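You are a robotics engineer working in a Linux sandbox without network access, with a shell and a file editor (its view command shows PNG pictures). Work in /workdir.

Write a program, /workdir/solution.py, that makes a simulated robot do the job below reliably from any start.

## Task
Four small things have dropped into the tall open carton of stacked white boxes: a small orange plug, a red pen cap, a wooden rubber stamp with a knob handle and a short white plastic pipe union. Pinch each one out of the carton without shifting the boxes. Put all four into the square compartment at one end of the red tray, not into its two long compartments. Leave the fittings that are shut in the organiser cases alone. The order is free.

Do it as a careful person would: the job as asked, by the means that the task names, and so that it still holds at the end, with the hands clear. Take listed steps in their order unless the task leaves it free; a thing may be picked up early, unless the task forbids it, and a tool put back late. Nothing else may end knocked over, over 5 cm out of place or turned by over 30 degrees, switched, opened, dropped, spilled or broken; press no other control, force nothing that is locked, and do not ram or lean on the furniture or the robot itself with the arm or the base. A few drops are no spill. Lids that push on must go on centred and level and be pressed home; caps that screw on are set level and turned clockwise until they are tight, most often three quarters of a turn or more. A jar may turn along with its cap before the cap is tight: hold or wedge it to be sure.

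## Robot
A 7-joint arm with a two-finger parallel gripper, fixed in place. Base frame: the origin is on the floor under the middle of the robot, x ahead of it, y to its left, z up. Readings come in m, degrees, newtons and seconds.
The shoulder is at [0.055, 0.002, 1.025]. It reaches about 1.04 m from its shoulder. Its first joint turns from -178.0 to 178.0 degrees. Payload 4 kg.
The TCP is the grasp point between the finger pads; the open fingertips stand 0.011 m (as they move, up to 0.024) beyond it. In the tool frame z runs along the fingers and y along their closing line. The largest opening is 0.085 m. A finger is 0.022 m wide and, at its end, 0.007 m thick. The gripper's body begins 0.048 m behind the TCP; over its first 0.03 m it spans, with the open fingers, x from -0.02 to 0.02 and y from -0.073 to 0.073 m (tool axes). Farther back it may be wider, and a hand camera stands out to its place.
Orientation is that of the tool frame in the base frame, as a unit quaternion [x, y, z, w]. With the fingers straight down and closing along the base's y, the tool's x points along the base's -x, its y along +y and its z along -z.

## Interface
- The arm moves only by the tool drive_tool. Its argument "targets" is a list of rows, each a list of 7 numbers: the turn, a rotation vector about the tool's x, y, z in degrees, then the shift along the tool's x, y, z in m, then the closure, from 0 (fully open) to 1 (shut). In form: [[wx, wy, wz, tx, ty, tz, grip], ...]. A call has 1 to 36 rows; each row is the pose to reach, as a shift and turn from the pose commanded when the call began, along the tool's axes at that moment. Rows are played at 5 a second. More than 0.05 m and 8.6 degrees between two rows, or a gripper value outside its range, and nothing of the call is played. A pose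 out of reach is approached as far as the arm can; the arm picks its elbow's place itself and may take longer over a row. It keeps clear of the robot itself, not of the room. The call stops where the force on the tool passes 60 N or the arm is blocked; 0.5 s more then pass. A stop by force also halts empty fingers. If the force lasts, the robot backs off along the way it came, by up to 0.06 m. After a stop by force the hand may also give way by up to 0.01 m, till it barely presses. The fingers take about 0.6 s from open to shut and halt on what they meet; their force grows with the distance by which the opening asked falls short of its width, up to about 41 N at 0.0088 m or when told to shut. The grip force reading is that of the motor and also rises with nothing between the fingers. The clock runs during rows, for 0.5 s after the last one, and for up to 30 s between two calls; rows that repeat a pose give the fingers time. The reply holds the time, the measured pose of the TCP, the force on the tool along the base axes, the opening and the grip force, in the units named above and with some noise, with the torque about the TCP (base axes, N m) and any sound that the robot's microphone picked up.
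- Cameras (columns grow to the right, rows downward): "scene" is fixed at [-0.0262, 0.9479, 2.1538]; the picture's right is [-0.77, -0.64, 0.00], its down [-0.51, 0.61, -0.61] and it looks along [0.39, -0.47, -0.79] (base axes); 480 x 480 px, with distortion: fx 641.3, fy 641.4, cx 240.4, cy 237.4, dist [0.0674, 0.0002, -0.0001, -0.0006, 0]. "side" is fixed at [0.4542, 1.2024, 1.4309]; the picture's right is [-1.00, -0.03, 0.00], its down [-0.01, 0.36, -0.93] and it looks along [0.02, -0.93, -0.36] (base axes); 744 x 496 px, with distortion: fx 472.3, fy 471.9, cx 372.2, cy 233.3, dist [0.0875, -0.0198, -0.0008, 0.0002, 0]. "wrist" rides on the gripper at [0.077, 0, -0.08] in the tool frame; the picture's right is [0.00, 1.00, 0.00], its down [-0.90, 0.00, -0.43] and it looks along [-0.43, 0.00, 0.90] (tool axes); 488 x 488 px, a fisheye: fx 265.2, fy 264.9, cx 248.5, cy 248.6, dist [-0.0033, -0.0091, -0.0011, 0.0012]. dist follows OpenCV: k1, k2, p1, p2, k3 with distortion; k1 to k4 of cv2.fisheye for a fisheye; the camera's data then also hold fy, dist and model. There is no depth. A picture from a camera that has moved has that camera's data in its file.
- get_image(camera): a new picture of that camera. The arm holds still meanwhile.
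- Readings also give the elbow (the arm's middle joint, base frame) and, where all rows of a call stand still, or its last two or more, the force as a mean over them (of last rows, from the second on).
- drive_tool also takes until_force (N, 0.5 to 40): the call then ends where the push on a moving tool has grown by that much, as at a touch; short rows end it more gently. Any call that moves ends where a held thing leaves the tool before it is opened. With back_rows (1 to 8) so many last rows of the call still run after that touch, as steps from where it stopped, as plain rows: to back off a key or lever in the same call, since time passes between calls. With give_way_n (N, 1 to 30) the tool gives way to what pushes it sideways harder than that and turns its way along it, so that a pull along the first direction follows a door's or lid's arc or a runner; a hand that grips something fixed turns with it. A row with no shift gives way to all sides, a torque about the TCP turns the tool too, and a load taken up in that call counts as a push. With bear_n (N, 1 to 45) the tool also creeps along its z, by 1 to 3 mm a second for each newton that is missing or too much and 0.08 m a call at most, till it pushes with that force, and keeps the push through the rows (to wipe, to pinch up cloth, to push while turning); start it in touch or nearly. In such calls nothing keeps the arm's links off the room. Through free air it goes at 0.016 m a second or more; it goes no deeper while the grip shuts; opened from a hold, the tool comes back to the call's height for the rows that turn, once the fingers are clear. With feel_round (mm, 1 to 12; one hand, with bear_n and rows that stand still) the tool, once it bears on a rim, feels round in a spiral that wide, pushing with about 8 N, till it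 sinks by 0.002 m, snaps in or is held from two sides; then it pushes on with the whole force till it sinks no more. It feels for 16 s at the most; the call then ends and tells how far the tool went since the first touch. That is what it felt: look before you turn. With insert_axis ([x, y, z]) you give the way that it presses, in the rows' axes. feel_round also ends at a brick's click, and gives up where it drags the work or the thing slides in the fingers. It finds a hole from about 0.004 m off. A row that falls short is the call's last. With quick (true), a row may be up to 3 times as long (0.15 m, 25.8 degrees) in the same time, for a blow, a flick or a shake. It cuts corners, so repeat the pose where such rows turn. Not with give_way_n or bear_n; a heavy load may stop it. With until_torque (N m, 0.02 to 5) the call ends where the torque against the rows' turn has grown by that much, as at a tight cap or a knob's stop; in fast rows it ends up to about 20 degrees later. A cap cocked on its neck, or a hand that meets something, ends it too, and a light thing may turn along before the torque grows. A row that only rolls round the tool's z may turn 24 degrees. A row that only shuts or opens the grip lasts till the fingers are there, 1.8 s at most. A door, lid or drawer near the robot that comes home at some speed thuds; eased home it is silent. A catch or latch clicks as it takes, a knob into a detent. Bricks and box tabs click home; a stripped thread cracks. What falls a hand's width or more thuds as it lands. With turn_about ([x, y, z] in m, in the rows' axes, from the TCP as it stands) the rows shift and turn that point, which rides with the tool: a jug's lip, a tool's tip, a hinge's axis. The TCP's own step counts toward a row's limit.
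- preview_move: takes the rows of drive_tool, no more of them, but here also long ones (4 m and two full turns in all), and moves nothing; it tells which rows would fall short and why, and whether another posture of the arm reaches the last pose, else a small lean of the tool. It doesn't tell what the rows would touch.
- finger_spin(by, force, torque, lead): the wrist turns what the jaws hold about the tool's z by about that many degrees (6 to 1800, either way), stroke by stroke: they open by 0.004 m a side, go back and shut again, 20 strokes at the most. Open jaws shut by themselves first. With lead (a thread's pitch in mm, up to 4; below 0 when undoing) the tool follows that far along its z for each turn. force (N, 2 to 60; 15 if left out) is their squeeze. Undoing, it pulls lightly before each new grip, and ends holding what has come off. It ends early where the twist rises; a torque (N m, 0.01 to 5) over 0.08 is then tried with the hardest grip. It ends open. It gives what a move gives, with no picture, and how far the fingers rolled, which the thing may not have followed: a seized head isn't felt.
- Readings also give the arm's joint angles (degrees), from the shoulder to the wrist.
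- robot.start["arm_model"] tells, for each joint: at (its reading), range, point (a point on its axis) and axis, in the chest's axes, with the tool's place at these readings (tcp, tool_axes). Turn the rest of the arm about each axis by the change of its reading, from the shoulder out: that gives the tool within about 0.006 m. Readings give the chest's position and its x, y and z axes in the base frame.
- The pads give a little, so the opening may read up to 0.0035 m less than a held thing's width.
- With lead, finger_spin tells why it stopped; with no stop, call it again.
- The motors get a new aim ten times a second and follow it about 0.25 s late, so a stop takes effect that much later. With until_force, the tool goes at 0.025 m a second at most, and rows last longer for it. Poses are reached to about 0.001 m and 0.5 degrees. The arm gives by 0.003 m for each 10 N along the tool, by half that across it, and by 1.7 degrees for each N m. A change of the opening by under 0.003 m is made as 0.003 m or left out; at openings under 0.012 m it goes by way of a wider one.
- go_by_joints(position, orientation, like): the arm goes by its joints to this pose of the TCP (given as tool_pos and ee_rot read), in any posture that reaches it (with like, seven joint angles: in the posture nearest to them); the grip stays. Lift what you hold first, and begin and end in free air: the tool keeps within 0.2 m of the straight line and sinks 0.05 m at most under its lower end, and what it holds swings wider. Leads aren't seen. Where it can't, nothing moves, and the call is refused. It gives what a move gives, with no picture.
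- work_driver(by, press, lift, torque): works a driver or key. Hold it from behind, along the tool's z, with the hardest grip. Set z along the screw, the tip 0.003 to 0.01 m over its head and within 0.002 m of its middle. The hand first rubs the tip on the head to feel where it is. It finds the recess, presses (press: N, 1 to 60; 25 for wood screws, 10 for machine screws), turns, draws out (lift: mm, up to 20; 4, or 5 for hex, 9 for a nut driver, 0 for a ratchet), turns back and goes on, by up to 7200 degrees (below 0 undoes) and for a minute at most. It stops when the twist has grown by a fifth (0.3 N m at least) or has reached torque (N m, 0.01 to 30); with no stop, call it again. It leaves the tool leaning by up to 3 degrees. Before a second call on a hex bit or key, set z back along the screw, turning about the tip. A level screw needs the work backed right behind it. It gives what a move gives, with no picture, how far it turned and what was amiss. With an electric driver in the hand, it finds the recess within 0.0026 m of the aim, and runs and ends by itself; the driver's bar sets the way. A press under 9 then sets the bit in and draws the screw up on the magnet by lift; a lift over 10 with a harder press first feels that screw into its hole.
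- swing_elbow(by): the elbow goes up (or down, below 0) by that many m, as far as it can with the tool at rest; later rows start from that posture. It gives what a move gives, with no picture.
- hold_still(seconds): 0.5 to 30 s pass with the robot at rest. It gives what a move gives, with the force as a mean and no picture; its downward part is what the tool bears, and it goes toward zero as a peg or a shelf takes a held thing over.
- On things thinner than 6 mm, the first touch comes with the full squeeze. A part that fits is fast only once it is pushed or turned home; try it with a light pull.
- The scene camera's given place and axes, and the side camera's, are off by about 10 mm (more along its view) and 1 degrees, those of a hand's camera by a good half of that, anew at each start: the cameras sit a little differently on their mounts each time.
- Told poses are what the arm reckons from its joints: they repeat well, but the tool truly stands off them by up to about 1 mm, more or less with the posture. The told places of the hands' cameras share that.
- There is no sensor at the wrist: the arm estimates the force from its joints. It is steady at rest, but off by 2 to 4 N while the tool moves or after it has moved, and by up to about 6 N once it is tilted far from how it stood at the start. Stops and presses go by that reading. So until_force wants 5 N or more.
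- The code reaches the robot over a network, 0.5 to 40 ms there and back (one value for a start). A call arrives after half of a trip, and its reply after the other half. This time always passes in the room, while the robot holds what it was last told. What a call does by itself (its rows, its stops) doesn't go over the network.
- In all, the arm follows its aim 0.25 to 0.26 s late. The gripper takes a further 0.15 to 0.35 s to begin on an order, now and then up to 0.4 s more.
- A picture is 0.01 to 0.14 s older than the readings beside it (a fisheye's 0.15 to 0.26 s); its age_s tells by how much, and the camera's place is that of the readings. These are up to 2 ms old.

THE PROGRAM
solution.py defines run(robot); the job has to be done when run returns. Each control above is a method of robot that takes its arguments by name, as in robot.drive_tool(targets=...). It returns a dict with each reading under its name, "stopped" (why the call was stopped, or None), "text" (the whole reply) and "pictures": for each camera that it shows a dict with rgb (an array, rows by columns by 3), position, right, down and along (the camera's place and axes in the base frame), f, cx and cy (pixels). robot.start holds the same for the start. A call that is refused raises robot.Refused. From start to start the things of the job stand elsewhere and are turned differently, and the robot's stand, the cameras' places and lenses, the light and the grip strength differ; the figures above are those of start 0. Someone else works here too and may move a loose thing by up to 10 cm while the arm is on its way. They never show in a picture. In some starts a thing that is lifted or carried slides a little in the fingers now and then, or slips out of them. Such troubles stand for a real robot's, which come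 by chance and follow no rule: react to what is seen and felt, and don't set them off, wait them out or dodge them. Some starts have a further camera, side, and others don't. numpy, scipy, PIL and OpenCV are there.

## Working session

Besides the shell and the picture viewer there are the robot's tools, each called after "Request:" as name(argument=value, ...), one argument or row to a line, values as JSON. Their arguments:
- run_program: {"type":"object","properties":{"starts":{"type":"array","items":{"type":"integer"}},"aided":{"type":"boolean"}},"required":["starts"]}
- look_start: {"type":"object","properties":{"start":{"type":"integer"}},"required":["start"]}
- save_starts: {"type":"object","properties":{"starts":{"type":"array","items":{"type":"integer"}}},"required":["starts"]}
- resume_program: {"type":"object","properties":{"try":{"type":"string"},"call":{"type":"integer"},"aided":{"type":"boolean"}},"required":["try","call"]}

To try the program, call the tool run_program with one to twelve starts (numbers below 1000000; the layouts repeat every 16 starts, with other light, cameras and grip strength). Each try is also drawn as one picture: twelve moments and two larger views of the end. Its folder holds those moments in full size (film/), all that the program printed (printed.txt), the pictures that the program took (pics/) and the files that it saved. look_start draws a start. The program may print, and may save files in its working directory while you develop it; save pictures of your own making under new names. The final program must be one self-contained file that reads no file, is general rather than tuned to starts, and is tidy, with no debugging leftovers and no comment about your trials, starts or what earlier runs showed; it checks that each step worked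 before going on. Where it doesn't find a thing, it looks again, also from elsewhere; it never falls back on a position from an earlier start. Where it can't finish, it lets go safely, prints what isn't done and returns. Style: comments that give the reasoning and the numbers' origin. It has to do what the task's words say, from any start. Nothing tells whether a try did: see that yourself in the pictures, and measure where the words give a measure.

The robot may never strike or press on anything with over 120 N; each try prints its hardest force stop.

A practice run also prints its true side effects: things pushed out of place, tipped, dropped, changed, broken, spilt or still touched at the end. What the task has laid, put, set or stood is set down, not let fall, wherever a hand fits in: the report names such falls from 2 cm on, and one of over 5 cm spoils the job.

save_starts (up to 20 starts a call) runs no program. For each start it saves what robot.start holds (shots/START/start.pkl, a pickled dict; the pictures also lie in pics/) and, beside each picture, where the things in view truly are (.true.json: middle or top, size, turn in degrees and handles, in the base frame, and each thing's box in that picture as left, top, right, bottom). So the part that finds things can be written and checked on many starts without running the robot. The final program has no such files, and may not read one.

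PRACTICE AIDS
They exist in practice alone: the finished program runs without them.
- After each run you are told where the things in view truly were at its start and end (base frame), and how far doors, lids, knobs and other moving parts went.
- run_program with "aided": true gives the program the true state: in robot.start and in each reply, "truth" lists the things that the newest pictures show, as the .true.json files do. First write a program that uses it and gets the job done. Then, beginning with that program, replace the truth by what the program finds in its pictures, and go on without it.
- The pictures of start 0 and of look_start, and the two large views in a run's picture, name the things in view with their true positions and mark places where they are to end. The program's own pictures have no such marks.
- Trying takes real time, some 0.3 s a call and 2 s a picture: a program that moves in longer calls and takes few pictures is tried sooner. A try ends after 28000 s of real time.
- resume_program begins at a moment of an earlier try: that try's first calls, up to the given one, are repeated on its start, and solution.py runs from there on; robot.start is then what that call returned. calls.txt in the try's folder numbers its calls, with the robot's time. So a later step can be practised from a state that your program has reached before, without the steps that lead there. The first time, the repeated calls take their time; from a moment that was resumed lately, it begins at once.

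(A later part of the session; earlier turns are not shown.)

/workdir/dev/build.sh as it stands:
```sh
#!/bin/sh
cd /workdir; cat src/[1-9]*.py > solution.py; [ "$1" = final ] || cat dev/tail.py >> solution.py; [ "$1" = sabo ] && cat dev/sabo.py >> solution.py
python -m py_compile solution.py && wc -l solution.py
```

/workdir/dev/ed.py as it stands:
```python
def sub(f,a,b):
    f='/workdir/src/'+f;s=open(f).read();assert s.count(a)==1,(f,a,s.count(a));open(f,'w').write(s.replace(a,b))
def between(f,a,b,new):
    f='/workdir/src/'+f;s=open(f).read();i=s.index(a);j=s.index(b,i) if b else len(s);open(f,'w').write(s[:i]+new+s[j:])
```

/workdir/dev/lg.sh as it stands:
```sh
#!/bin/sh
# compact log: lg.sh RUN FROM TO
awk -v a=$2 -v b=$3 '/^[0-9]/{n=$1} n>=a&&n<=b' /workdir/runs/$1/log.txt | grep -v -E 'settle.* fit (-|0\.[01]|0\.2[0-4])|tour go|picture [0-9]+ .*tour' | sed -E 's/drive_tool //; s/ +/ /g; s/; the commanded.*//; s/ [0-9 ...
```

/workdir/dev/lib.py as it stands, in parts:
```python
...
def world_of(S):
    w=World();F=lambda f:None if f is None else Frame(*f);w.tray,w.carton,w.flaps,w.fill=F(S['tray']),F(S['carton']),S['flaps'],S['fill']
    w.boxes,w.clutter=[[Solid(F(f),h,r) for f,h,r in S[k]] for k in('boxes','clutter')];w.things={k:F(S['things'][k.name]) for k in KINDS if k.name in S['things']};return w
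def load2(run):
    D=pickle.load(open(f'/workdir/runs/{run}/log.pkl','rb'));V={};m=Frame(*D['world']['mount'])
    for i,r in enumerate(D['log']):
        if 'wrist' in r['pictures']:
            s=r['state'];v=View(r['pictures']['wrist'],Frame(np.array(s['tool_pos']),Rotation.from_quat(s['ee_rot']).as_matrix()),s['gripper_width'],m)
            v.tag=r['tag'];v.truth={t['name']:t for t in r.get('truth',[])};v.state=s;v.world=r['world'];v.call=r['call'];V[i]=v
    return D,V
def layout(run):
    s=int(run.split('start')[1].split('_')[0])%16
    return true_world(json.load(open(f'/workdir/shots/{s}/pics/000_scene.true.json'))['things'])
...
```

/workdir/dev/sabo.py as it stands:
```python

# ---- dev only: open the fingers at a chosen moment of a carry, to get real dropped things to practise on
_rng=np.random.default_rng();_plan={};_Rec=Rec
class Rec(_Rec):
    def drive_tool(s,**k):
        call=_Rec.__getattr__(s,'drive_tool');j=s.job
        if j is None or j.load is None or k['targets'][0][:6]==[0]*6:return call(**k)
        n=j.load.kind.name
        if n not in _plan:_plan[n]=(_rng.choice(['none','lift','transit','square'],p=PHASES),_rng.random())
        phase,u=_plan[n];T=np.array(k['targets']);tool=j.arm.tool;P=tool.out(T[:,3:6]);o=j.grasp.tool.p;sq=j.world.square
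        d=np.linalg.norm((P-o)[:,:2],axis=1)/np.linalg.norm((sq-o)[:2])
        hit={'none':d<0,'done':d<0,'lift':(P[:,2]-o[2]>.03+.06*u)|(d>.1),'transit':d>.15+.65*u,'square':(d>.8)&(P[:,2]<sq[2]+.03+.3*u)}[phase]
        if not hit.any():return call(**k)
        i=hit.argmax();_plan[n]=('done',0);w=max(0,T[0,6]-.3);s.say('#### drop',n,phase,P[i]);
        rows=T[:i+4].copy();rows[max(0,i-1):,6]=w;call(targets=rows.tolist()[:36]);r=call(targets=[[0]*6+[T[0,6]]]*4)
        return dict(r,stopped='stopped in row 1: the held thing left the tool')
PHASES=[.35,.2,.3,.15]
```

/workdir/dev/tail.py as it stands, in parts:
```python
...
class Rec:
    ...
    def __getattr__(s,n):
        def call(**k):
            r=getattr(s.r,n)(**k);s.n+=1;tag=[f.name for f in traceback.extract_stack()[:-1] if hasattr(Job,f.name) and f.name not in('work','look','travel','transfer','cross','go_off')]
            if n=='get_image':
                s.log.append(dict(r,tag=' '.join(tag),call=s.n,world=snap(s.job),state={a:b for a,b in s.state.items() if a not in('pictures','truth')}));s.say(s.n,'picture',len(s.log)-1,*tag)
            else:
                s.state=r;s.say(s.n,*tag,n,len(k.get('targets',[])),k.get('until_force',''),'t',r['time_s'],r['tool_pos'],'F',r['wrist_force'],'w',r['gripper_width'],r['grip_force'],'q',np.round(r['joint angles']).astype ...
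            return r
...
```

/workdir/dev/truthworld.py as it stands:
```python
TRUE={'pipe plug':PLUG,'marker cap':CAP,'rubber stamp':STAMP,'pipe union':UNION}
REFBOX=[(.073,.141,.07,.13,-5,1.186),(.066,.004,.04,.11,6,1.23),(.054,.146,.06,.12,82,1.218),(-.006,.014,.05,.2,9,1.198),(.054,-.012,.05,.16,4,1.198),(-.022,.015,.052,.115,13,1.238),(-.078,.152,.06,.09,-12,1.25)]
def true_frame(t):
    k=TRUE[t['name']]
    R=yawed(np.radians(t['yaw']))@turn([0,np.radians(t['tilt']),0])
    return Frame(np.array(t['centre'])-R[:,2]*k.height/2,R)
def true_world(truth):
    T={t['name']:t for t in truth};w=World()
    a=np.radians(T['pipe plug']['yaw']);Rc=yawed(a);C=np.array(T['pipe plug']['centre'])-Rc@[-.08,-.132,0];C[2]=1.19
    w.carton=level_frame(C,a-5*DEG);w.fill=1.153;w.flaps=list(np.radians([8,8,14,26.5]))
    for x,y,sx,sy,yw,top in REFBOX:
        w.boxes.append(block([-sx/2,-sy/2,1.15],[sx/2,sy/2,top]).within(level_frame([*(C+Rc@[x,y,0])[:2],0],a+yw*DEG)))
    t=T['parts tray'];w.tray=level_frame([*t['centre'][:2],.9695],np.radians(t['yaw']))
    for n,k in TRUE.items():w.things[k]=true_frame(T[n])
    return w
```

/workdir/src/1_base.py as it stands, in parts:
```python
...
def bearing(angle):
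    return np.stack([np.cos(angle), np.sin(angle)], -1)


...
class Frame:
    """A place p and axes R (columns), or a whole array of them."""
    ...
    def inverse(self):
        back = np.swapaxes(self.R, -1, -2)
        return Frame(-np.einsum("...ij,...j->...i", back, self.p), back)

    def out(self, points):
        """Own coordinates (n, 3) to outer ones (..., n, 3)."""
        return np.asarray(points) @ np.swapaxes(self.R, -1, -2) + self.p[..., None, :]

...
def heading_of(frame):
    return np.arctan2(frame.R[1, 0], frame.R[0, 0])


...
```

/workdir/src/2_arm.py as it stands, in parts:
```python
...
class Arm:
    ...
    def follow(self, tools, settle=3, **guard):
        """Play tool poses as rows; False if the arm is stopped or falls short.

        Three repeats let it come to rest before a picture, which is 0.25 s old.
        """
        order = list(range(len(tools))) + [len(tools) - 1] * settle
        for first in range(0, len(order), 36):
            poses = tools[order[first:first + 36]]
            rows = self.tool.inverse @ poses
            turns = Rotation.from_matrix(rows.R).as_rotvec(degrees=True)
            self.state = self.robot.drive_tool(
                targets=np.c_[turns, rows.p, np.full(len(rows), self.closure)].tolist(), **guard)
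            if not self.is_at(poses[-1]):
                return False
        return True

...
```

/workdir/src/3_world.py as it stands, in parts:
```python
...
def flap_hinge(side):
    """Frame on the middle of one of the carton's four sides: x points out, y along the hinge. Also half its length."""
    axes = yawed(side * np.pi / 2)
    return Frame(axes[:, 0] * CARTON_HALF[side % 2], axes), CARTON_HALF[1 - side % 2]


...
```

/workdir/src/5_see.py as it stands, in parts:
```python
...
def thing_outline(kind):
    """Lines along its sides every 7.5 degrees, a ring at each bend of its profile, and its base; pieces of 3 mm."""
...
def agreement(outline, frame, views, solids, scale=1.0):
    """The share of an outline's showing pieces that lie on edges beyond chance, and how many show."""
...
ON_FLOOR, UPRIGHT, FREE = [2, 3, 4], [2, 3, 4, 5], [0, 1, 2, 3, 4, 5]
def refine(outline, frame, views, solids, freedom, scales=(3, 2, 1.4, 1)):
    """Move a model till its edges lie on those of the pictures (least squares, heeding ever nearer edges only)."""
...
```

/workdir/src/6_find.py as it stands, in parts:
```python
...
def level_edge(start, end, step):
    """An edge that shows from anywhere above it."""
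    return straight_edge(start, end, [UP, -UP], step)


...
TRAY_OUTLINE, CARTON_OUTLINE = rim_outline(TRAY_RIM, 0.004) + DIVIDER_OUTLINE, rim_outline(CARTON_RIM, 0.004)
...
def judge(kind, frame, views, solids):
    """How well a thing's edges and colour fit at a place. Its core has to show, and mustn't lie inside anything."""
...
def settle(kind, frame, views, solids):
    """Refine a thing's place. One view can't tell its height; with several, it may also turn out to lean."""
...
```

```bash
cd /workdir && grep -H "left the tool" runs/*/log.txt runs/*/printed.txt runs/*/calls.txt 2>/dev/null | sed -E 's/drive_tool //; s/ +/ /g; s/F \[[^]]*\] w [0-9.]+ [0-9.]+//; s/q \[[^]]*\]//; s/the held.*//' | cut -c1-170 | head -30; grep -c "deliver release" runs/00[678]*/log.txt | tr '\n' ' '
```

```text
runs/005_start6/log.txt:18 7 {'until_force': 10} t 48.3 [0.3824, 0.4355, 0.9795]   stopped in row 3: 
runs/005_start6/log.txt:81 5 {} t 154.7 [0.7221, 0.2808, 1.2781]   stopped in row 4: 
runs/005_start6/log.txt:TROUBLE lift stopped in row 4: 
runs/005_start7/log.txt:14 15 {} t 36.3 [0.4408, 0.0399, 1.2591]   stopped in row 15: 
runs/005_start7/log.txt:TROUBLE stopped stopped in row 15: 
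runs/005_start7/log.txt:32 7 {'until_force': 10} t 64.8 [0.4249, 0.0286, 0.9495]   stopped in row 4: 
runs/006_start0/log.txt:68 deliver go 12 t 150.8 [0.5074, 0.6239, 1.0556]   stopped in row 12: 
runs/006_start10/log.txt:119 pinch 2 t 248.7 [0.7224, 0.2912, 1.2793]   stopped in row 2: 
runs/007_start19/log.txt:64 deliver go 5 t 138.3 [0.3852, 0.4897, 1.0317]   stopped in row 5: 
runs/008_start12/log.txt:63 deliver go 14 t 133.7 [0.623, 0.0972, 1.2632]   stopped in row 14: 
runs/008_start20/log.txt:130 pinch 2 t 260.8 [0.512, 0.3411, 1.2753]   stopped in row 2: 
runs/005_start6/printed.txt:pipe union lift stopped in row 4: 
runs/005_start7/printed.txt:orange plug stopped stopped in row 15: 
runs/006_start0/log.txt:6 runs/006_start10/log.txt:8 runs/006_start11/log.txt:8 runs/006_start5/log.txt:8 runs/007_start17/log.txt:8 runs/007_start18/log.txt:0 runs/007_start19/log.txt:6 runs/007_start20/log.txt:0 runs/007_start22/log.txt:0 runs/007_start23/log.txt:8 runs/007_start24/log.txt:8 runs/007_start25/log.txt:8 runs/008_start12/log.txt:2 runs/008_start13/log.txt:2 runs/008_start14/log.txt:4 runs/008_start15/log.txt:4 runs/008_start18/log.txt:4 runs/008_start20/log.txt:6 
```

```bash
cd /workdir && cat > dev/e4.py <<'E'
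from ed import *
between('6_find.py','def settle(','def find_thing','''def settle(kind, frame, views, solids):
    """Refine a thing's place. Only a tour of the carton tells its height better than its floor does, as a rule."""
    outline, freedom = thing_outline(kind), ON_FLOOR if len(views) < 6 else UPRIGHT

    def better(old, start, freedom, scales, by):
        new = refine(outline, start, views, solids, freedom, scales)
        return max(old, (new, judge(kind, new, views, solids)), key=lambda item: item[1] + by * (item is old))

    best = better((frame, -1), frame, freedom, (5, 3, 2, 1.4, 1), 0)
    if 0.18 < best[1] < 0.45:
        # A thin wall has two edges, and the fit may have taken the one for the other.
        for aside in 0.0025 * bearing(np.arange(4) * np.pi / 2):
            best = better(best, Frame(best[0].p + [*aside, 0], best[0].R), freedom, (1.4, 1), 0.01)
    # What fits poorly may rest on something else, or lean on it.
    for freedom, by in ((UPRIGHT, 0.04), (FREE, 0.06)):
        if 0.12 < best[1] < 0.4 and len(views) >= 3:
            best = better(best, best[0], freedom, (5, 4, 3, 2, 1.4, 1), by)
    return best


''')
E
cd dev && python e4.py && sed -i "s/if hasattr(Job,f.name) and f.name not in('work','look','travel','transfer','cross','go_off')/if hasattr(Job,f.name) and f.name not in('work','look','travel','transfer','crossed','go_off')/" tail.py && ./build.sh
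```

```text
2082 solution.py
```

Request:
run_program(
  starts=[30,29,28,31,34,36],
)

```text
start 30: the program ran to its end; ended at 297 s after 143 calls; force stops 0; side effects: none; picture: runs/009_start30/film.png
truly, at the start (base frame, m): pipe plug middle [0.601, 0.318, 1.163], turned -135.0 degrees; parts tray middle [0.382, 0.552, 0.926], turned -135.0 degrees; rubber stamp middle [0.477, 0.209, 1.192], turned -45.0 degrees; marker cap middle [0.506, 0.271, 1.174], turned -135.0 degrees; pipe union middle [0.688, 0.274, 1.193], turned 98.0 degrees; right tall carton flap middle [0.526, 0.075, 1.117], turned to 262.0 degrees (shut 0.0, open 190.0); hose kit box middle [0.521, 0.207, 1.108], turned -140.0 degrees; relay box middle [0.591, 0.138, 1.176], turned -131.0 degrees; diode box middle [0.594, 0.118, 1.212], turned -129.0 degrees; hose kit box middle [0.655, 0.046, 1.11], turned -140.0 degrees; breaker box middle [0.686, 0.017, 1.171], turned -140.0 degrees; level sender box middle [0.652, 0.164, 1.177], turned -126.0 degrees; tall carton middle [0.638, 0.168, 1.035], turned -135.0 degrees; lamp box middle [0.703, 0.028, 1.202], turned -53.0 degrees; solenoid box middle [0.664, 0.173, 1.218], turned -122.0 degrees; front tall carton flap middle [0.475, 0.359, 1.117], turned to 243.5 degrees (shut 0.0, open 190.0)
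truly, at the end (base frame, m): pipe plug middle [0.277, 0.444, 0.896], turned -123.0 degrees; parts tray middle [0.382, 0.552, 0.926], turned -135.0 degrees; rubber stamp middle [0.281, 0.499, 0.925], turned 45.0 degrees; marker cap middle [0.318, 0.485, 0.907], turned -118.0 degrees; pipe union middle [0.321, 0.445, 0.926], turned 28.0 degrees; front tall carton flap middle [0.475, 0.359, 1.117], turned to 243.6 degrees (shut 0.0, open 190.0); right taped organiser latch middle [0.617, 0.714, 0.969], turned to -0.0 degrees (shut 0.0, open 75.0); right flat organiser latch middle [0.587, 0.713, 0.892], turned to -0.0 degrees (shut 0.0, open 75.0); hose kit box middle [0.521, 0.207, 1.108], turned -140.0 degrees; hose kit box middle [0.62, 0.291, 1.108], turned -140.0 degrees
truly, parts that move: right tall carton flap turns from 0 (shut) to 190 (open) degrees: 262 at the start, 262 to 262 on the way, 262 at the end; front tall carton flap turns from 0 (shut) to 190 (open) degrees: 243.5 at the start, 243.5 to 243.6 on the way, 243.6 at the end; back tall carton flap turns from 0 (shut) to 190 (open) degrees: 262 at the start, 262 to 262 on the way, 262 at the end; left tall carton flap turns from 0 (shut) to 190 (open) degrees: 256 at the start, 256 to 256 on the way, 256 at the end; right flat organiser latch turns from 0 (shut) to 75 (open) degrees: -0 at the start, -0 to -0 on the way, -0 at the end; right taped organiser latch turns from 0 (shut) to 75 (open) degrees: -0 at the start, -0 to -0 on the way, -0 at the end
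All four things are in the square compartment.

start 29: the program ran to its end; ended at 285 s after 142 calls; force stops 0; side effects: none; picture: runs/009_start29/film.png
truly, at the start (base frame, m): pipe plug middle [0.636, 0.354, 1.163], turned -135.0 degrees; parts tray middle [0.434, 0.535, 0.926], turned 58.0 degrees; rubber stamp middle [0.498, 0.264, 1.192], turned 112.0 degrees; marker cap middle [0.542, 0.307, 1.174], turned -135.0 degrees; pipe union middle [0.716, 0.317, 1.193], turned -59.0 degrees; right tall carton flap middle [0.561, 0.11, 1.117], turned to 262.0 degrees (shut 0.0, open 190.0); hose kit box middle [0.556, 0.243, 1.108], turned -140.0 degrees; relay box middle [0.626, 0.174, 1.176], turned -131.0 degrees; diode box middle [0.629, 0.154, 1.212], turned -129.0 degrees; hose kit box middle [0.691, 0.081, 1.11], turned -140.0 degrees; breaker box middle [0.721, 0.052, 1.171], turned -140.0 degrees; level sender box middle [0.688, 0.199, 1.177], turned -126.0 degrees; tall carton middle [0.673, 0.204, 1.035], turned -135.0 degrees; lamp box middle [0.739, 0.063, 1.202], turned -53.0 degrees; solenoid box middle [0.699, 0.209, 1.218], turned -122.0 degrees; front tall carton flap middle [0.51, 0.394, 1.117], turned to 243.5 degrees (shut 0.0, open 190.0)
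truly, at the end (base frame, m): pipe plug middle [0.484, 0.662, 0.896], turned -65.0 degrees; parts tray middle [0.434, 0.535, 0.926], turned 58.0 degrees; rubber stamp middle [0.52, 0.614, 0.925], turned 88.0 degrees; marker cap middle [0.491, 0.627, 0.907], turned -94.0 degrees; pipe union middle [0.459, 0.629, 0.926], turned 18.0 degrees; front tall carton flap middle [0.51, 0.394, 1.117], turned to 243.6 degrees (shut 0.0, open 190.0); right taped organiser latch middle [0.653, 0.749, 0.969], turned to -0.0 degrees (shut 0.0, open 75.0); right flat organiser latch middle [0.623, 0.749, 0.892], turned to -0.0 degrees (shut 0.0, open 75.0); hose kit box middle [0.656, 0.326, 1.108], turned -140.0 degrees; hose barb middle [0.743, 0.662, 0.926], turned -116.0 degrees; hose kit box middle [0.556, 0.243, 1.108], turned -140.0 degrees; drain plug middle [0.773, 0.618, 0.926], turned -118.0 degrees; hex nut middle [0.751, 0.601, 0.87], turned -133.0 degrees
truly, parts that move: right tall carton flap turns from 0 (shut) to 190 (open) degrees: 262 at the start, 262 to 262 on the way, 262 at the end; front tall carton flap turns from 0 (shut) to 190 (open) degrees: 243.5 at the start, 243.5 to 243.6 on the way, 243.6 at the end; back tall carton flap turns from 0 (shut) to 190 (open) degrees: 262 at the start, 262 to 262 on the way, 262 at the end; left tall carton flap turns from 0 (shut) to 190 (open) degrees: 256 at the start, 256 to 256 on the way, 256 at the end; right grey organiser latch turns from 0 (shut) to 75 (open) degrees: -0 at the start, -0 to -0 on the way, -0 at the end; right taped organiser latch turns from 0 (shut) to 75 (open) degrees: -0 at the start, -0 to -0 on the way, -0 at the end; right flat organiser latch turns from 0 (shut) to 75 (open) degrees: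 -0 at the start, -0 to -0 on the way, -0 at the end; taped organiser lid turns from 0 (shut) to 115 (open) degrees: 2.3 at the start, 2.3 to 2.3 on the way, 2.3 at the end
All four things are in the square compartment.

start 28: the program ran to its end; ended at 283 s after 145 calls; force stops 0; side effects: none; picture: runs/009_start28/film.png
truly, at the start (base frame, m): pipe plug middle [0.7, -0.2, 1.163], turned -180.0 degrees; parts tray middle [0.71, 0.12, 0.926], turned 180.0 degrees; rubber stamp middle [0.535, -0.19, 1.192], turned -90.0 degrees; marker cap middle [0.6, -0.166, 1.174], turned -180.0 degrees; pipe union middle [0.726, -0.303, 1.193], turned 163.0 degrees; front tall carton flap middle [0.64, -0.082, 1.117], turned to 243.5 degrees (shut 0.0, open 190.0); hose kit box middle [0.565, -0.222, 1.108], turned 175.0 degrees; hose kit box middle [0.694, -0.233, 1.108], turned 175.0 degrees; right tall carton flap middle [0.474, -0.319, 1.117], turned to 262.0 degrees (shut 0.0, open 190.0); relay box middle [0.566, -0.32, 1.176], turned -176.0 degrees
truly, at the end (base frame, m): pipe plug middle [0.566, 0.119, 0.896], turned -162.0 degrees; parts tray middle [0.71, 0.12, 0.926], turned -180.0 degrees; rubber stamp middle [0.601, 0.083, 0.925], turned -170.0 degrees; marker cap middle [0.617, 0.12, 0.907], turned -158.0 degrees; pipe union middle [0.598, 0.157, 0.926], turned -119.0 degrees; front tall carton flap middle [0.639, -0.082, 1.117], turned to 243.6 degrees (shut 0.0, open 190.0); hose kit box middle [0.694, -0.233, 1.108], turned 175.0 degrees; hose kit box middle [0.565, -0.222, 1.108], turned 175.0 degrees; right taped organiser latch middle [0.991, 0.068, 0.969], turned to -0.0 degrees (shut 0.0, open 75.0); right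 flat organiser latch middle [0.97, 0.089, 0.892], turned to -0.0 degrees (shut 0.0, open 75.0); relay box middle [0.566, -0.32, 1.176], turned -176.0 degrees; hose barb middle [0.993, -0.058, 0.926], turned -161.0 degrees; level sender box middle [0.627, -0.346, 1.177], turned -171.0 degrees; drain plug middle [0.984, -0.11, 0.926], turned -163.0 degrees; tall carton middle [0.62, -0.332, 1.035], turned 180.0 degrees; solenoid box middle [0.642, -0.347, 1.218], turned -167.0 degrees
truly, parts that move: front tall carton flap turns from 0 (shut) to 190 (open) degrees: 243.5 at the start, 243.5 to 243.6 on the way, 243.6 at the end; right tall carton flap turns from 0 (shut) to 190 (open) degrees: 262 at the start, 262 to 262 on the way, 262 at the end; back tall carton flap turns from 0 (shut) to 190 (open) degrees: 262 at the start, 262 to 262 on the way, 262 at the end; left tall carton flap turns from 0 (shut) to 190 (open) degrees: 256 at the start, 256 to 256 on the way, 256 at the end; right taped organiser latch turns from 0 (shut) to 75 (open) degrees: -0 at the start, -0 to -0 on the way, -0 at the end; right flat organiser latch turns from 0 (shut) to 75 (open) degrees: -0 at the start, -0 to -0 on the way, -0 at the end
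All four things are in the square compartment.

start 31: the program ran to its end; ended at 295 s after 146 calls; force stops 0; side effects: none; picture: runs/009_start31/film.png
truly, at the start (base frame, m): pipe plug middle [0.636, 0.424, 1.163], turned -135.0 degrees; parts tray middle [0.417, 0.658, 0.926], turned -135.0 degrees; rubber stamp middle [0.513, 0.315, 1.192], turned -45.0 degrees; marker cap middle [0.542, 0.377, 1.174], turned -135.0 degrees; pipe union middle [0.701, 0.401, 1.193], turned -37.0 degrees; right tall carton flap middle [0.561, 0.181, 1.117], turned to 262.0 degrees (shut 0.0, open 190.0); diode box middle [0.629, 0.224, 1.212], turned -129.0 degrees; hose kit box middle [0.556, 0.313, 1.108], turned -140.0 degrees; relay box middle [0.626, 0.245, 1.176], turned -131.0 degrees; hose kit box middle [0.691, 0.152, 1.11], turned -140.0 degrees; breaker box middle [0.721, 0.123, 1.171], turned -140.0 degrees; lamp box middle [0.739, 0.134, 1.202], turned -53.0 degrees; level sender box middle [0.688, 0.27, 1.177], turned -126.0 degrees; tall carton middle [0.673, 0.274, 1.035], turned -135.0 degrees; solenoid box middle [0.699, 0.279, 1.218], turned -122.0 degrees; front tall carton flap middle [0.51, 0.465, 1.117], turned to 243.5 degrees (shut 0.0, open 190.0)
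truly, at the end (base frame, m): pipe plug middle [0.356, 0.592, 0.896], turned -135.0 degrees; parts tray middle [0.417, 0.658, 0.926], turned -135.0 degrees; rubber stamp middle [0.314, 0.608, 0.925], turned 46.0 degrees; marker cap middle [0.326, 0.569, 0.907], turned -119.0 degrees; pipe union middle [0.362, 0.547, 0.926], turned -92.0 degrees; front tall carton flap middle [0.51, 0.465, 1.117], turned to 243.6 degrees (shut 0.0, open 190.0); hose kit box middle [0.556, 0.313, 1.108], turned -140.0 degrees
truly, parts that move: right tall carton flap turns from 0 (shut) to 190 (open) degrees: 262 at the start, 262 to 262 on the way, 262 at the end; front tall carton flap turns from 0 (shut) to 190 (open) degrees: 243.5 at the start, 243.5 to 243.6 on the way, 243.6 at the end; left tall carton flap turns from 0 (shut) to 190 (open) degrees: 256 at the start, 256 to 256 on the way, 256 at the end; back tall carton flap turns from 0 (shut) to 190 (open) degrees: 262 at the start, 262 to 262 on the way, 262 at the end; right taped organiser latch turns from 0 (shut) to 75 (open) degrees: -0 at the start, -0 to -0 on the way, -0 at the end; right flat organiser latch turns from 0 (shut) to 75 (open) degrees: -0 at the start, -0 to -0 on the way, -0 at the end
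All four things are in the square compartment.

start 34: the program ran to its end; ended at 291 s after 144 calls; force stops 0; side effects: none; picture: runs/009_start34/film.png
truly, at the start (base frame, m): pipe plug middle [0.65, -0.15, 1.163], turned -180.0 degrees; parts tray middle [0.642, 0.165, 0.926], turned -4.0 degrees; rubber stamp middle [0.494, -0.116, 1.192], turned -173.0 degrees; marker cap middle [0.55, -0.116, 1.174], turned -180.0 degrees; pipe union middle [0.672, -0.314, 1.196], turned -50.0 degrees; front tall carton flap middle [0.59, -0.032, 1.117], turned to 243.5 degrees (shut 0.0, open 190.0); hose kit box middle [0.515, -0.172, 1.108], turned 175.0 degrees; hose kit box middle [0.644, -0.183, 1.108], turned 175.0 degrees; right tall carton flap middle [0.424, -0.269, 1.117], turned to 262.0 degrees (shut 0.0, open 190.0); relay box middle [0.516, -0.27, 1.176], turned -176.0 degrees; diode box middle [0.503, -0.286, 1.212], turned -174.0 degrees; level sender box middle [0.577, -0.296, 1.177], turned -171.0 degrees; tall carton middle [0.57, -0.282, 1.035], turned -180.0 degrees
truly, at the end (base frame, m): pipe plug middle [0.799, 0.148, 0.896], turned -175.0 degrees; parts tray middle [0.642, 0.165, 0.926], turned -4.0 degrees; rubber stamp middle [0.748, 0.183, 0.925], turned -135.0 degrees; marker cap middle [0.772, 0.16, 0.907], turned -173.0 degrees; pipe union middle [0.753, 0.125, 0.926], turned -114.0 degrees; front tall carton flap middle [0.589, -0.032, 1.117], turned to 243.6 degrees (shut 0.0, open 190.0); right taped organiser latch middle [0.941, 0.118, 0.969], turned to -0.0 degrees (shut 0.0, open 75.0); hose kit box middle [0.644, -0.183, 1.108], turned 175.0 degrees; hose barb middle [0.943, -0.008, 0.926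], turned -161.0 degrees; drain plug middle [0.934, -0.06, 0.926], turned -163.0 degrees; right flat organiser latch middle [0.92, 0.139, 0.892], turned to -0.0 degrees (shut 0.0, open 75.0); hex nut middle [0.906, -0.057, 0.87], turned -178.0 degrees; right scuffed organiser latch middle [0.945, -0.216, 1.05], turned to -0.0 degrees (shut 0.0, open 75.0); hose kit box middle [0.515, -0.172, 1.108], turned 175.0 degrees; right grey organiser latch middle [0.949, -0.228, 1.15], turned to -0.0 degrees (shut 0.0, open 75.0); hose barb middle [0.889, -0.129, 0.874], turned -170.0 degrees
truly, parts that move: front tall carton flap turns from 0 (shut) to 190 (open) degrees: 243.5 at the start, 243.5 to 243.6 on the way, 243.6 at the end; right tall carton flap turns from 0 (shut) to 190 (open) degrees: 262 at the start, 262 to 262 on the way, 262 at the end; left tall carton flap turns from 0 (shut) to 190 (open) degrees: 256 at the start, 256 to 256 on the way, 256 at the end; back tall carton flap turns from 0 (shut) to 190 (open) degrees: 262 at the start, 262 to 262 on the way, 262 at the end; right taped organiser latch turns from 0 (shut) to 75 (open) degrees: -0 at the start, -0 to -0 on the way, -0 at the end; right grey organiser latch turns from 0 (shut) to 75 (open) degrees: -0 at the start, -0 to -0 on the way, -0 at the end; right scuffed organiser latch turns from 0 (shut) to 75 (open) degrees: -0 at the start, -0 to -0 on the way, -0 at the end; right flat organiser latch turns from 0 (shut) to 75 (open) degrees: -0 at the start, -0 to -0 on the way, -0 at the end
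All four things are in the square compartment.

start 36: the program ran to its end; ended at 299 s after 144 calls; force stops 0; side effects: none; picture: runs/009_start36/film.png
truly, at the start (base frame, m): pipe plug middle [0.636, 0.424, 1.163], turned -135.0 degrees; parts tray middle [0.417, 0.658, 0.926], turned -135.0 degrees; rubber stamp middle [0.506, 0.334, 1.192], turned 59.0 degrees; marker cap middle [0.542, 0.377, 1.174], turned -135.0 degrees; pipe union middle [0.744, 0.357, 1.193], turned -125.0 degrees; right tall carton flap middle [0.561, 0.181, 1.117], turned to 262.0 degrees (shut 0.0, open 190.0); diode box middle [0.629, 0.224, 1.212], turned -129.0 degrees; relay box middle [0.626, 0.245, 1.176], turned -131.0 degrees; hose kit box middle [0.556, 0.313, 1.108], turned -140.0 degrees; hose kit box middle [0.691, 0.152, 1.11], turned -140.0 degrees; breaker box middle [0.721, 0.123, 1.171], turned -140.0 degrees; lamp box middle [0.739, 0.134, 1.202], turned -53.0 degrees; level sender box middle [0.688, 0.27, 1.177], turned -126.0 degrees; tall carton middle [0.673, 0.274, 1.035], turned -135.0 degrees; solenoid box middle [0.699, 0.279, 1.218], turned -122.0 degrees; front tall carton flap middle [0.51, 0.465, 1.117], turned to 243.5 degrees (shut 0.0, open 190.0)
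truly, at the end (base frame, m): pipe plug middle [0.311, 0.559, 0.896], turned 29.0 degrees; parts tray middle [0.417, 0.658, 0.926], turned -135.0 degrees; rubber stamp middle [0.321, 0.603, 0.925], turned 14.0 degrees; marker cap middle [0.356, 0.581, 0.907], turned -167.0 degrees; pipe union middle [0.357, 0.546, 0.926], turned 158.0 degrees; front tall carton flap middle [0.51, 0.465, 1.117], turned to 243.6 degrees (shut 0.0, open 190.0); hose kit box middle [0.556, 0.313, 1.108], turned -140.0 degrees
truly, parts that move: right tall carton flap turns from 0 (shut) to 190 (open) degrees: 262 at the start, 262 to 262 on the way, 262 at the end; front tall carton flap turns from 0 (shut) to 190 (open) degrees: 243.5 at the start, 243.5 to 243.6 on the way, 243.6 at the end; left tall carton flap turns from 0 (shut) to 190 (open) degrees: 256 at the start, 256 to 256 on the way, 256 at the end; back tall carton flap turns from 0 (shut) to 190 (open) degrees: 262 at the start, 262 to 262 on the way, 262 at the end; right taped organiser latch turns from 0 (shut) to 75 (open) degrees: -0 at the start, -0 to -0 on the way, -0 at the end; right flat organiser latch turns from 0 (shut) to 75 (open) degrees: -0 at the start, -0 to -0 on the way, -0 at the end
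All four things are in the square compartment.
```

```bash
cd /workdir; for r in runs/009*; do echo $r $(grep -c go_by_joints $r/log.txt) short $(grep -c "joints allow" $r/log.txt) elbow $(grep -c swing_elbow $r/log.txt) $(tail -1 $r/log.txt); grep -E "calibrate" $r/log.txt | tr '\n' ' '; echo; done; grep -h "joints allow" runs/009*/log.txt | cut -c1-150; dev/lg.sh 009_start30 58 100 175
```

```text
runs/009_start28 15 short 0 elbow 0 real 517 cpu 42 MB 430
      calibrate [ 0.0071  0.0037 -0.0042] 14 0.5s       calibrate [ 0.0069  0.0018 -0.0034] 940 1.7s 
runs/009_start29 13 short 0 elbow 0 real 514 cpu 42 MB 411
      calibrate [ 0.002   0.0067 -0.0149] 73 0.4s       calibrate [ 0.0016  0.0058 -0.016 ] 1569 5.4s 
runs/009_start30 15 short 0 elbow 0 real 507 cpu 47 MB 397
      calibrate [-0.003   0.004  -0.0126] 14 0.4s       calibrate [-0.0034  0.0017 -0.0112] 1233 8.3s 
runs/009_start31 15 short 1 elbow 0 real 532 cpu 48 MB 414
      calibrate [-0.0012  0.0103 -0.0005] 19 1.5s       calibrate [-0.0014  0.0099 -0.0019] 1119 3.9s 
runs/009_start34 13 short 0 elbow 1 real 536 cpu 44 MB 452
      calibrate [0.001  0.0057 0.0135] 31 0.9s       calibrate [0.0005 0.0044 0.0155] 1059 5.2s 
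runs/009_start36 15 short 0 elbow 0 real 520 cpu 45 MB 438
      calibrate [-0.0036  0.0019  0.0026] 9 0.6s       calibrate [-0.004   0.0007  0.0015] 901 7.9s 
3 survey sweep drive_tool 18  t 4.3 [0.3864, 0.0448, 1.3079] F [1.0, 0.1, 0.0] w 0.0853 0.0 q [114, 20, 138, 70, -18, 101, -104]  joints allow a turn 
 calibrate [-0.0034 0.0017 -0.0112] 1233
 best_fit [0.3823 0.5509 0.9695] 0.60
 best_fit [0.6387 0.1712 1.19 ] 0.28
 find_flaps [16. 30. 12. 16.]
 find_fill -0.037004715392387956
 settle orange plug 12v [0.6008 0.3175 1.1618] up 1.00 moved 3.7 fit 0.56
 find_thing orange plug 0.56
 settle red pen cap 12v [0.5053 0.2716 1.1743] up 1.00 moved 1.2 fit 0.60
 find_thing red pen cap 0.60
 settle rubber stamp 12v [0.4766 0.2084 1.1929] up 1.00 moved 2.0 fit 0.50
 find_thing rubber stamp 0.50
 settle pipe union 12v [0.6878 0.2733 1.1933] up 1.00 moved 2.3 fit 0.43
 settle pipe union 12v [0.6878 0.2733 1.1933] up 1.00 moved 9.1 fit 0.43
 find_thing pipe union 0.43
 find_boxes 30
 find_clutter 32
 pick orange plug lean 13 twist 0 room 9.0 w 0.023 span 0.023 away [0. 0. 0.0528]
63 close_in 5 t 131.4 [0.4278, 0.2871, 1.3733] F [-1.6, 1.8, -0.6] w 0.0392 0.0 q [31, 17, -5, 27, -5, 112, -35] 
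64 close_in go 13 t 134.5 [0.5974, 0.3161, 1.2347] F [-1.5, 1.4, -0.3] w 0.0392 0.1 q [29, 38, -4, 18, 3, 104, -1] 
65 picture 24 close_in
 settle orange plug 1v [0.6007 0.3175 1.1618] up 1.00 moved 0.1 fit 0.51
 settle pipe union 1v [0.6879 0.2725 1.1933] up 1.00 moved 0.7 fit 0.51
66 close_in 5 8 t 137.9 [0.5984, 0.3158, 1.1829] F [-1.1, 0.7, -0.4] w 0.0392 0.1 q [29, 40, -4, 24, 3, 102, 0] 
67 picture 25 close_in
 settle orange plug 1v [0.6008 0.3173 1.1618] up 1.00 moved 0.3 fit 0.35
 settle pipe union 1v [0.688 0.2725 1.1933] up 1.00 moved 0.8 fit 0.43
68 pinch 5 t 140.2 [0.5981, 0.3159, 1.1832] F [-0.6, 2.2, -0.1] w 0.0229 22.0 q [29, 40, -4, 24, 3, 103, 0] 
69 pinch 3 t 141.4 [0.5981, 0.3156, 1.2353] F [-0.2, 1.2, -0.4] w 0.0229 22.4 q [30, 39, -4, 18, 3, 105, 0] 
 set_down lean 2 twist -21 room 6.9 [0.2766 0.4439 0.9208] merit -0.7 up 0.97
70 deliver go 1 t 142.7 [0.5983, 0.316, 1.2617] F [-1.8, 1.2, 0.3] w 0.0229 22.5 q [29, 37, -4, 18, 3, 103, 0] 
71 deliver go 15 t 146.2 [0.2762, 0.4433, 1.2587] F [-1.7, 0.8, -0.2] w 0.0229 22.0 q [60, 25, -10, 35, 4, 112, -23] 
72 deliver go 12 t 149.2 [0.2773, 0.4437, 1.0589] F [-1.2, 2.5, 0.3] w 0.0229 21.7 q [58, 28, -10, 68, 4, 86, -24] 
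73 picture 26 deliver
 best_fit [0.3813 0.5497 0.9695] 0.46
 set_down lean 2 twist -21 room 6.9 [0.2766 0.4439 0.9208] merit -0.7 up 0.97
74 deliver go 5 t 151.3 [0.2773, 0.4438, 1.0281] F [-0.8, 1.4, 0.3] w 0.0229 22.0 q [57, 28, -10, 73, 4, 81, -24] 
75 deliver lower 4 10 t 155.6 [0.2757, 0.444, 0.932] F [-0.9, 2.2, -0.6] w 0.0229 21.6 q [57, 32, -10, 84, 5, 65, -25] 
76 deliver lower 22 5 t 159.8 [0.2768, 0.4439, 0.9184] F [-1.3, 2.4, 0.6] w 0.0229 22.0 q [57, 33, -10, 86, 6, 63, -25] stopped in row 18: the force on the tool changed by as 
77 deliver release 5 t 161.9 [0.2768, 0.4439, 0.9184] F [-1.1, 2.7, -0.2] w 0.0317 0.2 q [57, 33, -10, 86, 6, 63, -25] 
78 deliver release back_off 8 t 164.0 [0.2775, 0.4435, 1.0256] F [-1.3, 2.4, -0.8] w 0.0317 0.0 q [57, 28, -11, 73, 4, 81, -24] 
79 picture 27 deliver
 settle orange plug 1v [0.2753 0.4426 0.8936] up 1.00 moved 0.6 fit 0.44
 pick red pen cap lean 7 twist 0 room 9.0 w 0.018 span 0.018 away [0. 0. 0.0417]
80 close_in go 9 t 168.3 [0.2777, 0.4433, 1.241] F [-1.1, 2.8, -0.8] w 0.0317 0.0 q [59, 26, -11, 36, 5, 112, -23] 
81 close_in go 15 t 171.8 [0.505, 0.2719, 1.2411] F [-1.9, 1.8, 0.0] w 0.0317 0.1 q [30, 29, -5, 32, 3, 111, -1] 
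82 close_in 5 t 173.3 [0.505, 0.2719, 1.2411] F [-1.8, 1.9, 0.0] w 0.0348 0.1 q [30, 29, -5, 32, 3, 111, -1] 
83 picture 28 close_in
 settle red pen cap 1v [0.5052 0.2714 1.1743] up 1.00 moved 0.2 fit 0.53
 settle pipe union 1v [0.6886 0.2725 1.1933] up 1.00 moved 1.1 fit 0.50
84 close_in 5 8 t 176.4 [0.5039, 0.2708, 1.1988] F [-1.2, 2.1, 0.2] w 0.0348 0.0 q [29, 27, -6, 44, 3, 103, -1] 
85 picture 29 close_in
 settle red pen cap 1v [0.5054 0.2715 1.1743] up 1.00 moved 0.1 fit 0.52
86 pinch 5 t 178.7 [0.5039, 0.2708, 1.1988] F [-1.3, 2.1, 0.2] w 0.0205 27.0 q [29, 27, -6, 44, 3, 103, -1] 
87 pinch 2 t 179.7 [0.5031, 0.271, 1.2393] F [-1.3, 2.2, -0.9] w 0.0205 26.8 q [30, 29, -5, 32, 3, 112, -1] 
 set_down lean 7 twist -14 room 9.0 [0.3161 0.4832 0.9312] merit -0.3 up 1.00
88 deliver go 1 t 180.7 [0.5031, 0.2709, 1.265] F [-0.7, 1.9, -1.1] w 0.0205 27.4 q [30, 28, -5, 29, 3, 112, -1] 
89 deliver go 12 t 183.6 [0.3155, 0.4829, 1.2654] F [-0.8, 1.3, -0.4] w 0.0205 27.3 q [61, 31, -9, 24, 8, 112, -16] 
90 deliver go 12 t 186.6 [0.3161, 0.4838, 1.0682] F [-0.2, 1.7, 1.4] w 0.0205 28.1 q [57, 28, -10, 66, 7, 80, -19] 
91 picture 30 deliver
 best_fit [0.3811 0.5496 0.9695] 0.46
 set_down lean 7 twist -14 room 9.0 [0.3161 0.4832 0.9312] merit -0.3 up 1.00
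92 deliver go 4 t 188.3 [0.3162, 0.4827, 1.0391] F [-1.1, 2.9, 0.0] w 0.0205 27.3 q [57, 29, -10, 70, 7, 75, -20] 
93 deliver lower 4 10 t 192.7 [0.3161, 0.4828, 0.943] F [-0.7, 2.3, -0.6] w 0.0205 27.2 q [57, 33, -10, 82, 9, 59, -22] 
94 deliver lower 22 5 t 195.9 [0.3158, 0.4836, 0.9316] F [-0.2, 1.9, 1.8] w 0.0205 27.8 q [57, 34, -10, 83, 9, 58, -22] stopped in row 14: the force on the tool changed by as 
95 deliver release 5 t 197.8 [0.3162, 0.4833, 0.9317] F [0.1, 2.1, 1.3] w 0.0293 0.2 q [57, 34, -10, 83, 9, 58, -22] 
96 deliver release back_off 8 t 199.9 [0.3164, 0.483, 1.0392] F [-1.0, 3.7, -0.6] w 0.0293 0.1 q [57, 29, -10, 70, 8, 75, -20] 
97 picture 31 deliver
 settle orange plug 1v [0.2755 0.4421 0.8936] up 1.00 moved 0.5 fit 0.44
 settle red pen cap 1v [0.317 0.4853 0.9073] up 1.00 moved 0.6 fit 0.46
 pick rubber stamp lean 7 twist 0 room 9.0 w 0.028 span 0.028 away [0. 0. 0.0462]
98 close_in go 10 t 203.4 [0.3155, 0.483, 1.2773] F [-0.4, 1.6, 0.0] w 0.0293 0.0 q [61, 31, -10, 22, 9, 112, -16] 
99 close_in go 17 t 207.3 [0.4758, 0.2082, 1.2768] F [-1.0, 0.7, -1.3] w 0.0293 0.1 q [24, 20, -4, 39, 1, 111, -1] 
100 close_in 5 t 209.2 [0.4758, 0.2082, 1.2768] F [-1.0, 0.8, -1.3] w 0.044 0.0 q [24, 20, -4, 39, 1, 111, -1] 
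```

View /workdir/runs/009_start30/film.png

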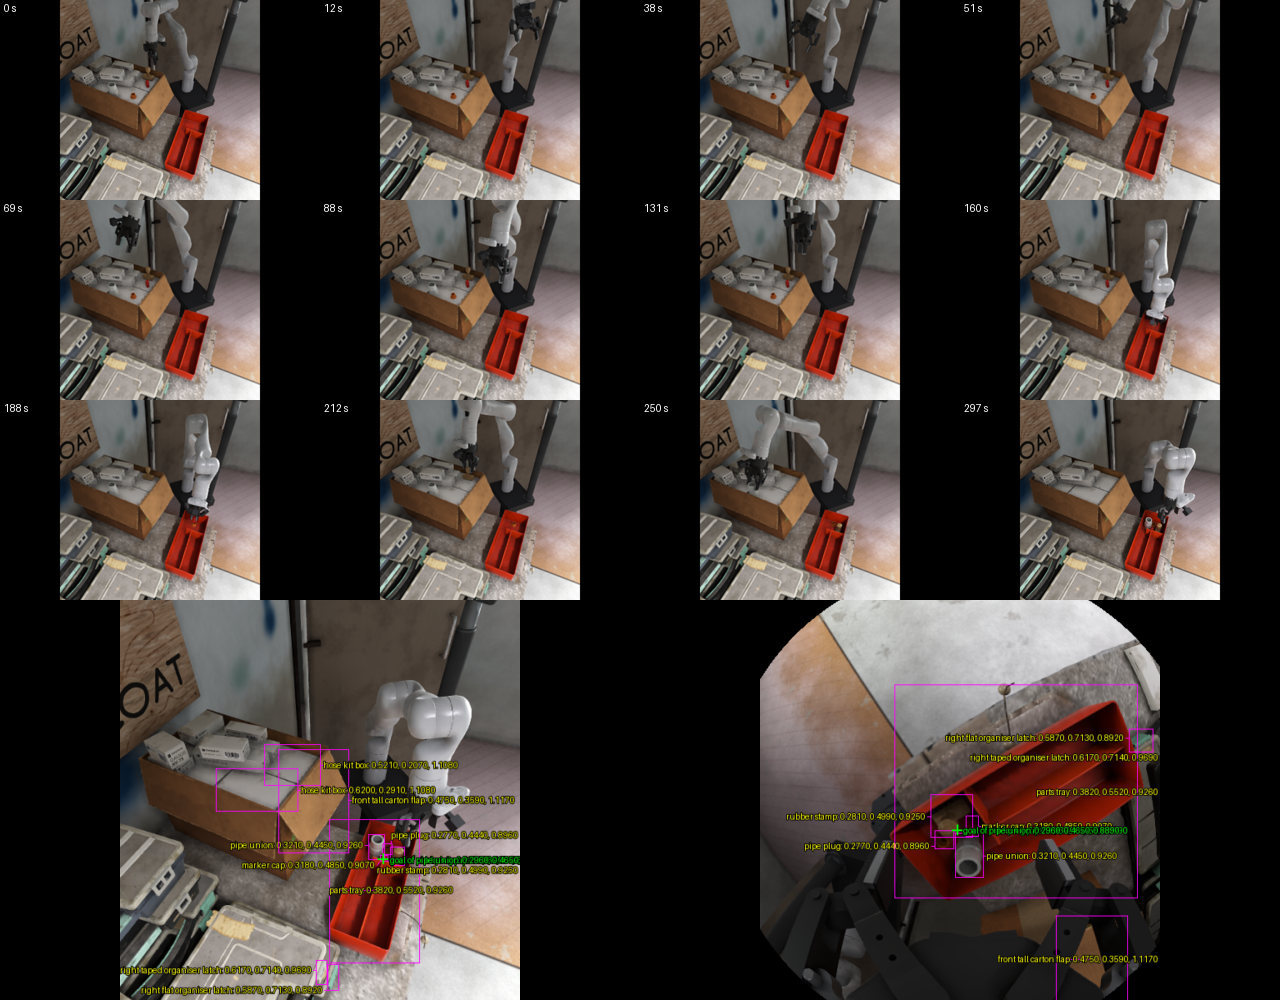

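```bash
cd /workdir && for r in runs/008* runs/009*; do echo $r $(grep -E "best_fit" $r/log.txt | head -4 | awk '{print $(NF-1)}' | tr '\n' ' ') $(grep -E "find_boxes|find_clutter|find_flaps" $r/log.txt | sed -E 's/ [0-9.]+s$//' | tr -s ' ' | tr '\n' ' '); done; cat > dev/t4.py <<'E'
from lib import *
import sys
ims=[]
for run in sys.argv[1:]:
    D,V=load2(run);w=world_of(D['world']);tw=layout(run)
    cv=[v for v in V.values() if 'inspect' in v.tag][:12];sw=[v for v in V.values() if 'sweep' in v.tag]
    e=tw.carton.inverse@w.carton
    print(run,'err',e.p*1000,np.degrees(heading_of(e)),'fit',[round(float(agreement(CARTON_OUTLINE,f,cv,[],s)[0]),2) for f in (w.carton,tw.carton) for s in (1,2)])
    # edge profile across each side
    for side in range(4):
        h,half=flap_hinge(side);out=[]
        for d in np.arange(-.007,.0071,.001):
            o=level_edge([d,-half*.9,0],[d,half*.9,0],.004);out.append(agreement(o,tw.carton@h,cv,[],.7)[0])
        print('   ',side,' '.join('%3d'%(100*x) for x in out))
E
cd dev; python t4.py 009_start30 009_start28 009_start34
```

```text
runs/008_start12 0.59 0.41 0.63 0.28 find_flaps [10. 16. 28. 36.] find_boxes 25 find_clutter 46
runs/008_start13 0.58 0.39 0.57 0.29 find_flaps [ 6. 30. 10. 14.] find_boxes 24 find_clutter 38
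runs/008_start14 0.66 0.40 0.68 0.59 find_flaps [16. 32. 12. 14.] find_boxes 35 find_clutter 36
runs/008_start15 0.56 0.34 0.61 0.27 find_flaps [22. 30. 10. 16.] find_boxes 26 find_clutter 47
runs/008_start18 0.58 0.40 0.59 0.32 find_flaps [10. 12. 18. 32.] find_boxes 23 find_clutter 45
runs/008_start20 0.59 0.48 0.60 0.30 find_flaps [22. 34. 10. 14.] find_boxes 30 find_clutter 47
runs/009_start28 0.63 0.48 0.64 0.35 find_flaps [10. 14. 24. 32.] find_boxes 34 find_clutter 40
runs/009_start29 0.54 0.46 0.55 0.34 find_flaps [ 6. 30. 12. 14.] find_boxes 32 find_clutter 33
runs/009_start30 0.57 0.41 0.60 0.28 find_flaps [16. 30. 12. 16.] find_boxes 30 find_clutter 32
runs/009_start31 0.63 0.38 0.64 0.29 find_flaps [22. 34. 12. 14.] find_boxes 27 find_clutter 38
runs/009_start34 0.59 0.44 0.59 0.33 find_flaps [10. 14. 18. 32.] find_boxes 29 find_clutter 37
runs/009_start36 0.62 0.45 0.64 0.32 find_flaps [22. 34. 12. 14.] find_boxes 33 find_clutter 38
009_start30 err [-2.6805 -2.2856  0.7584] -179.92530205597228 fit [0.29, 0.33, 0.16, 0.28]
    0  -3   0   7  15  19  16   8   4   6  18  25  20   6  -2  -6
    1   6  14  21  25  25  21  16  14  18  23  15   3  -2  -4  -3
    2   0   0  -2  -2   0   2   4   8  15  24  27  25  18   9   3
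    3   0   8  22  32  30  20  10   9  17  24  21  11   5   5   0
009_start28 err [-1.7727  1.4814 -0.2191] -0.3715209381614357 fit [0.35, 0.36, 0.22, 0.31]
    0  -2  -5   6  18  23  24  19   5  -1   7  19  17  11   4   0
    1  14  23  31  31  23  15  18  25  25  15   1  -4  -5  -5  -4
    2   8   3  -2  -2   3   9  10  11  20  31  32  24  13   6   1
    3  -9  -1  11  27  39  35  19  10  15  23  23  19  14   5  -2
009_start34 err [1.5514 1.6842 2.296 ] -0.23612188517893076 fit [0.36, 0.37, 0.17, 0.28]
    0  -5  -3   2  10   6  -3  -3  18  46  32  14  14  10   0  -3
    1   7  11  17  23  25  14   6  15  31  33  19   2  -4  -5  -5
    2   9   3   7  12   7   1   7  15  21  24  23  16   9   4   0
    3   9  19  27  30  25  19  18  20  21  12   6   2  -3  -6  -7
```

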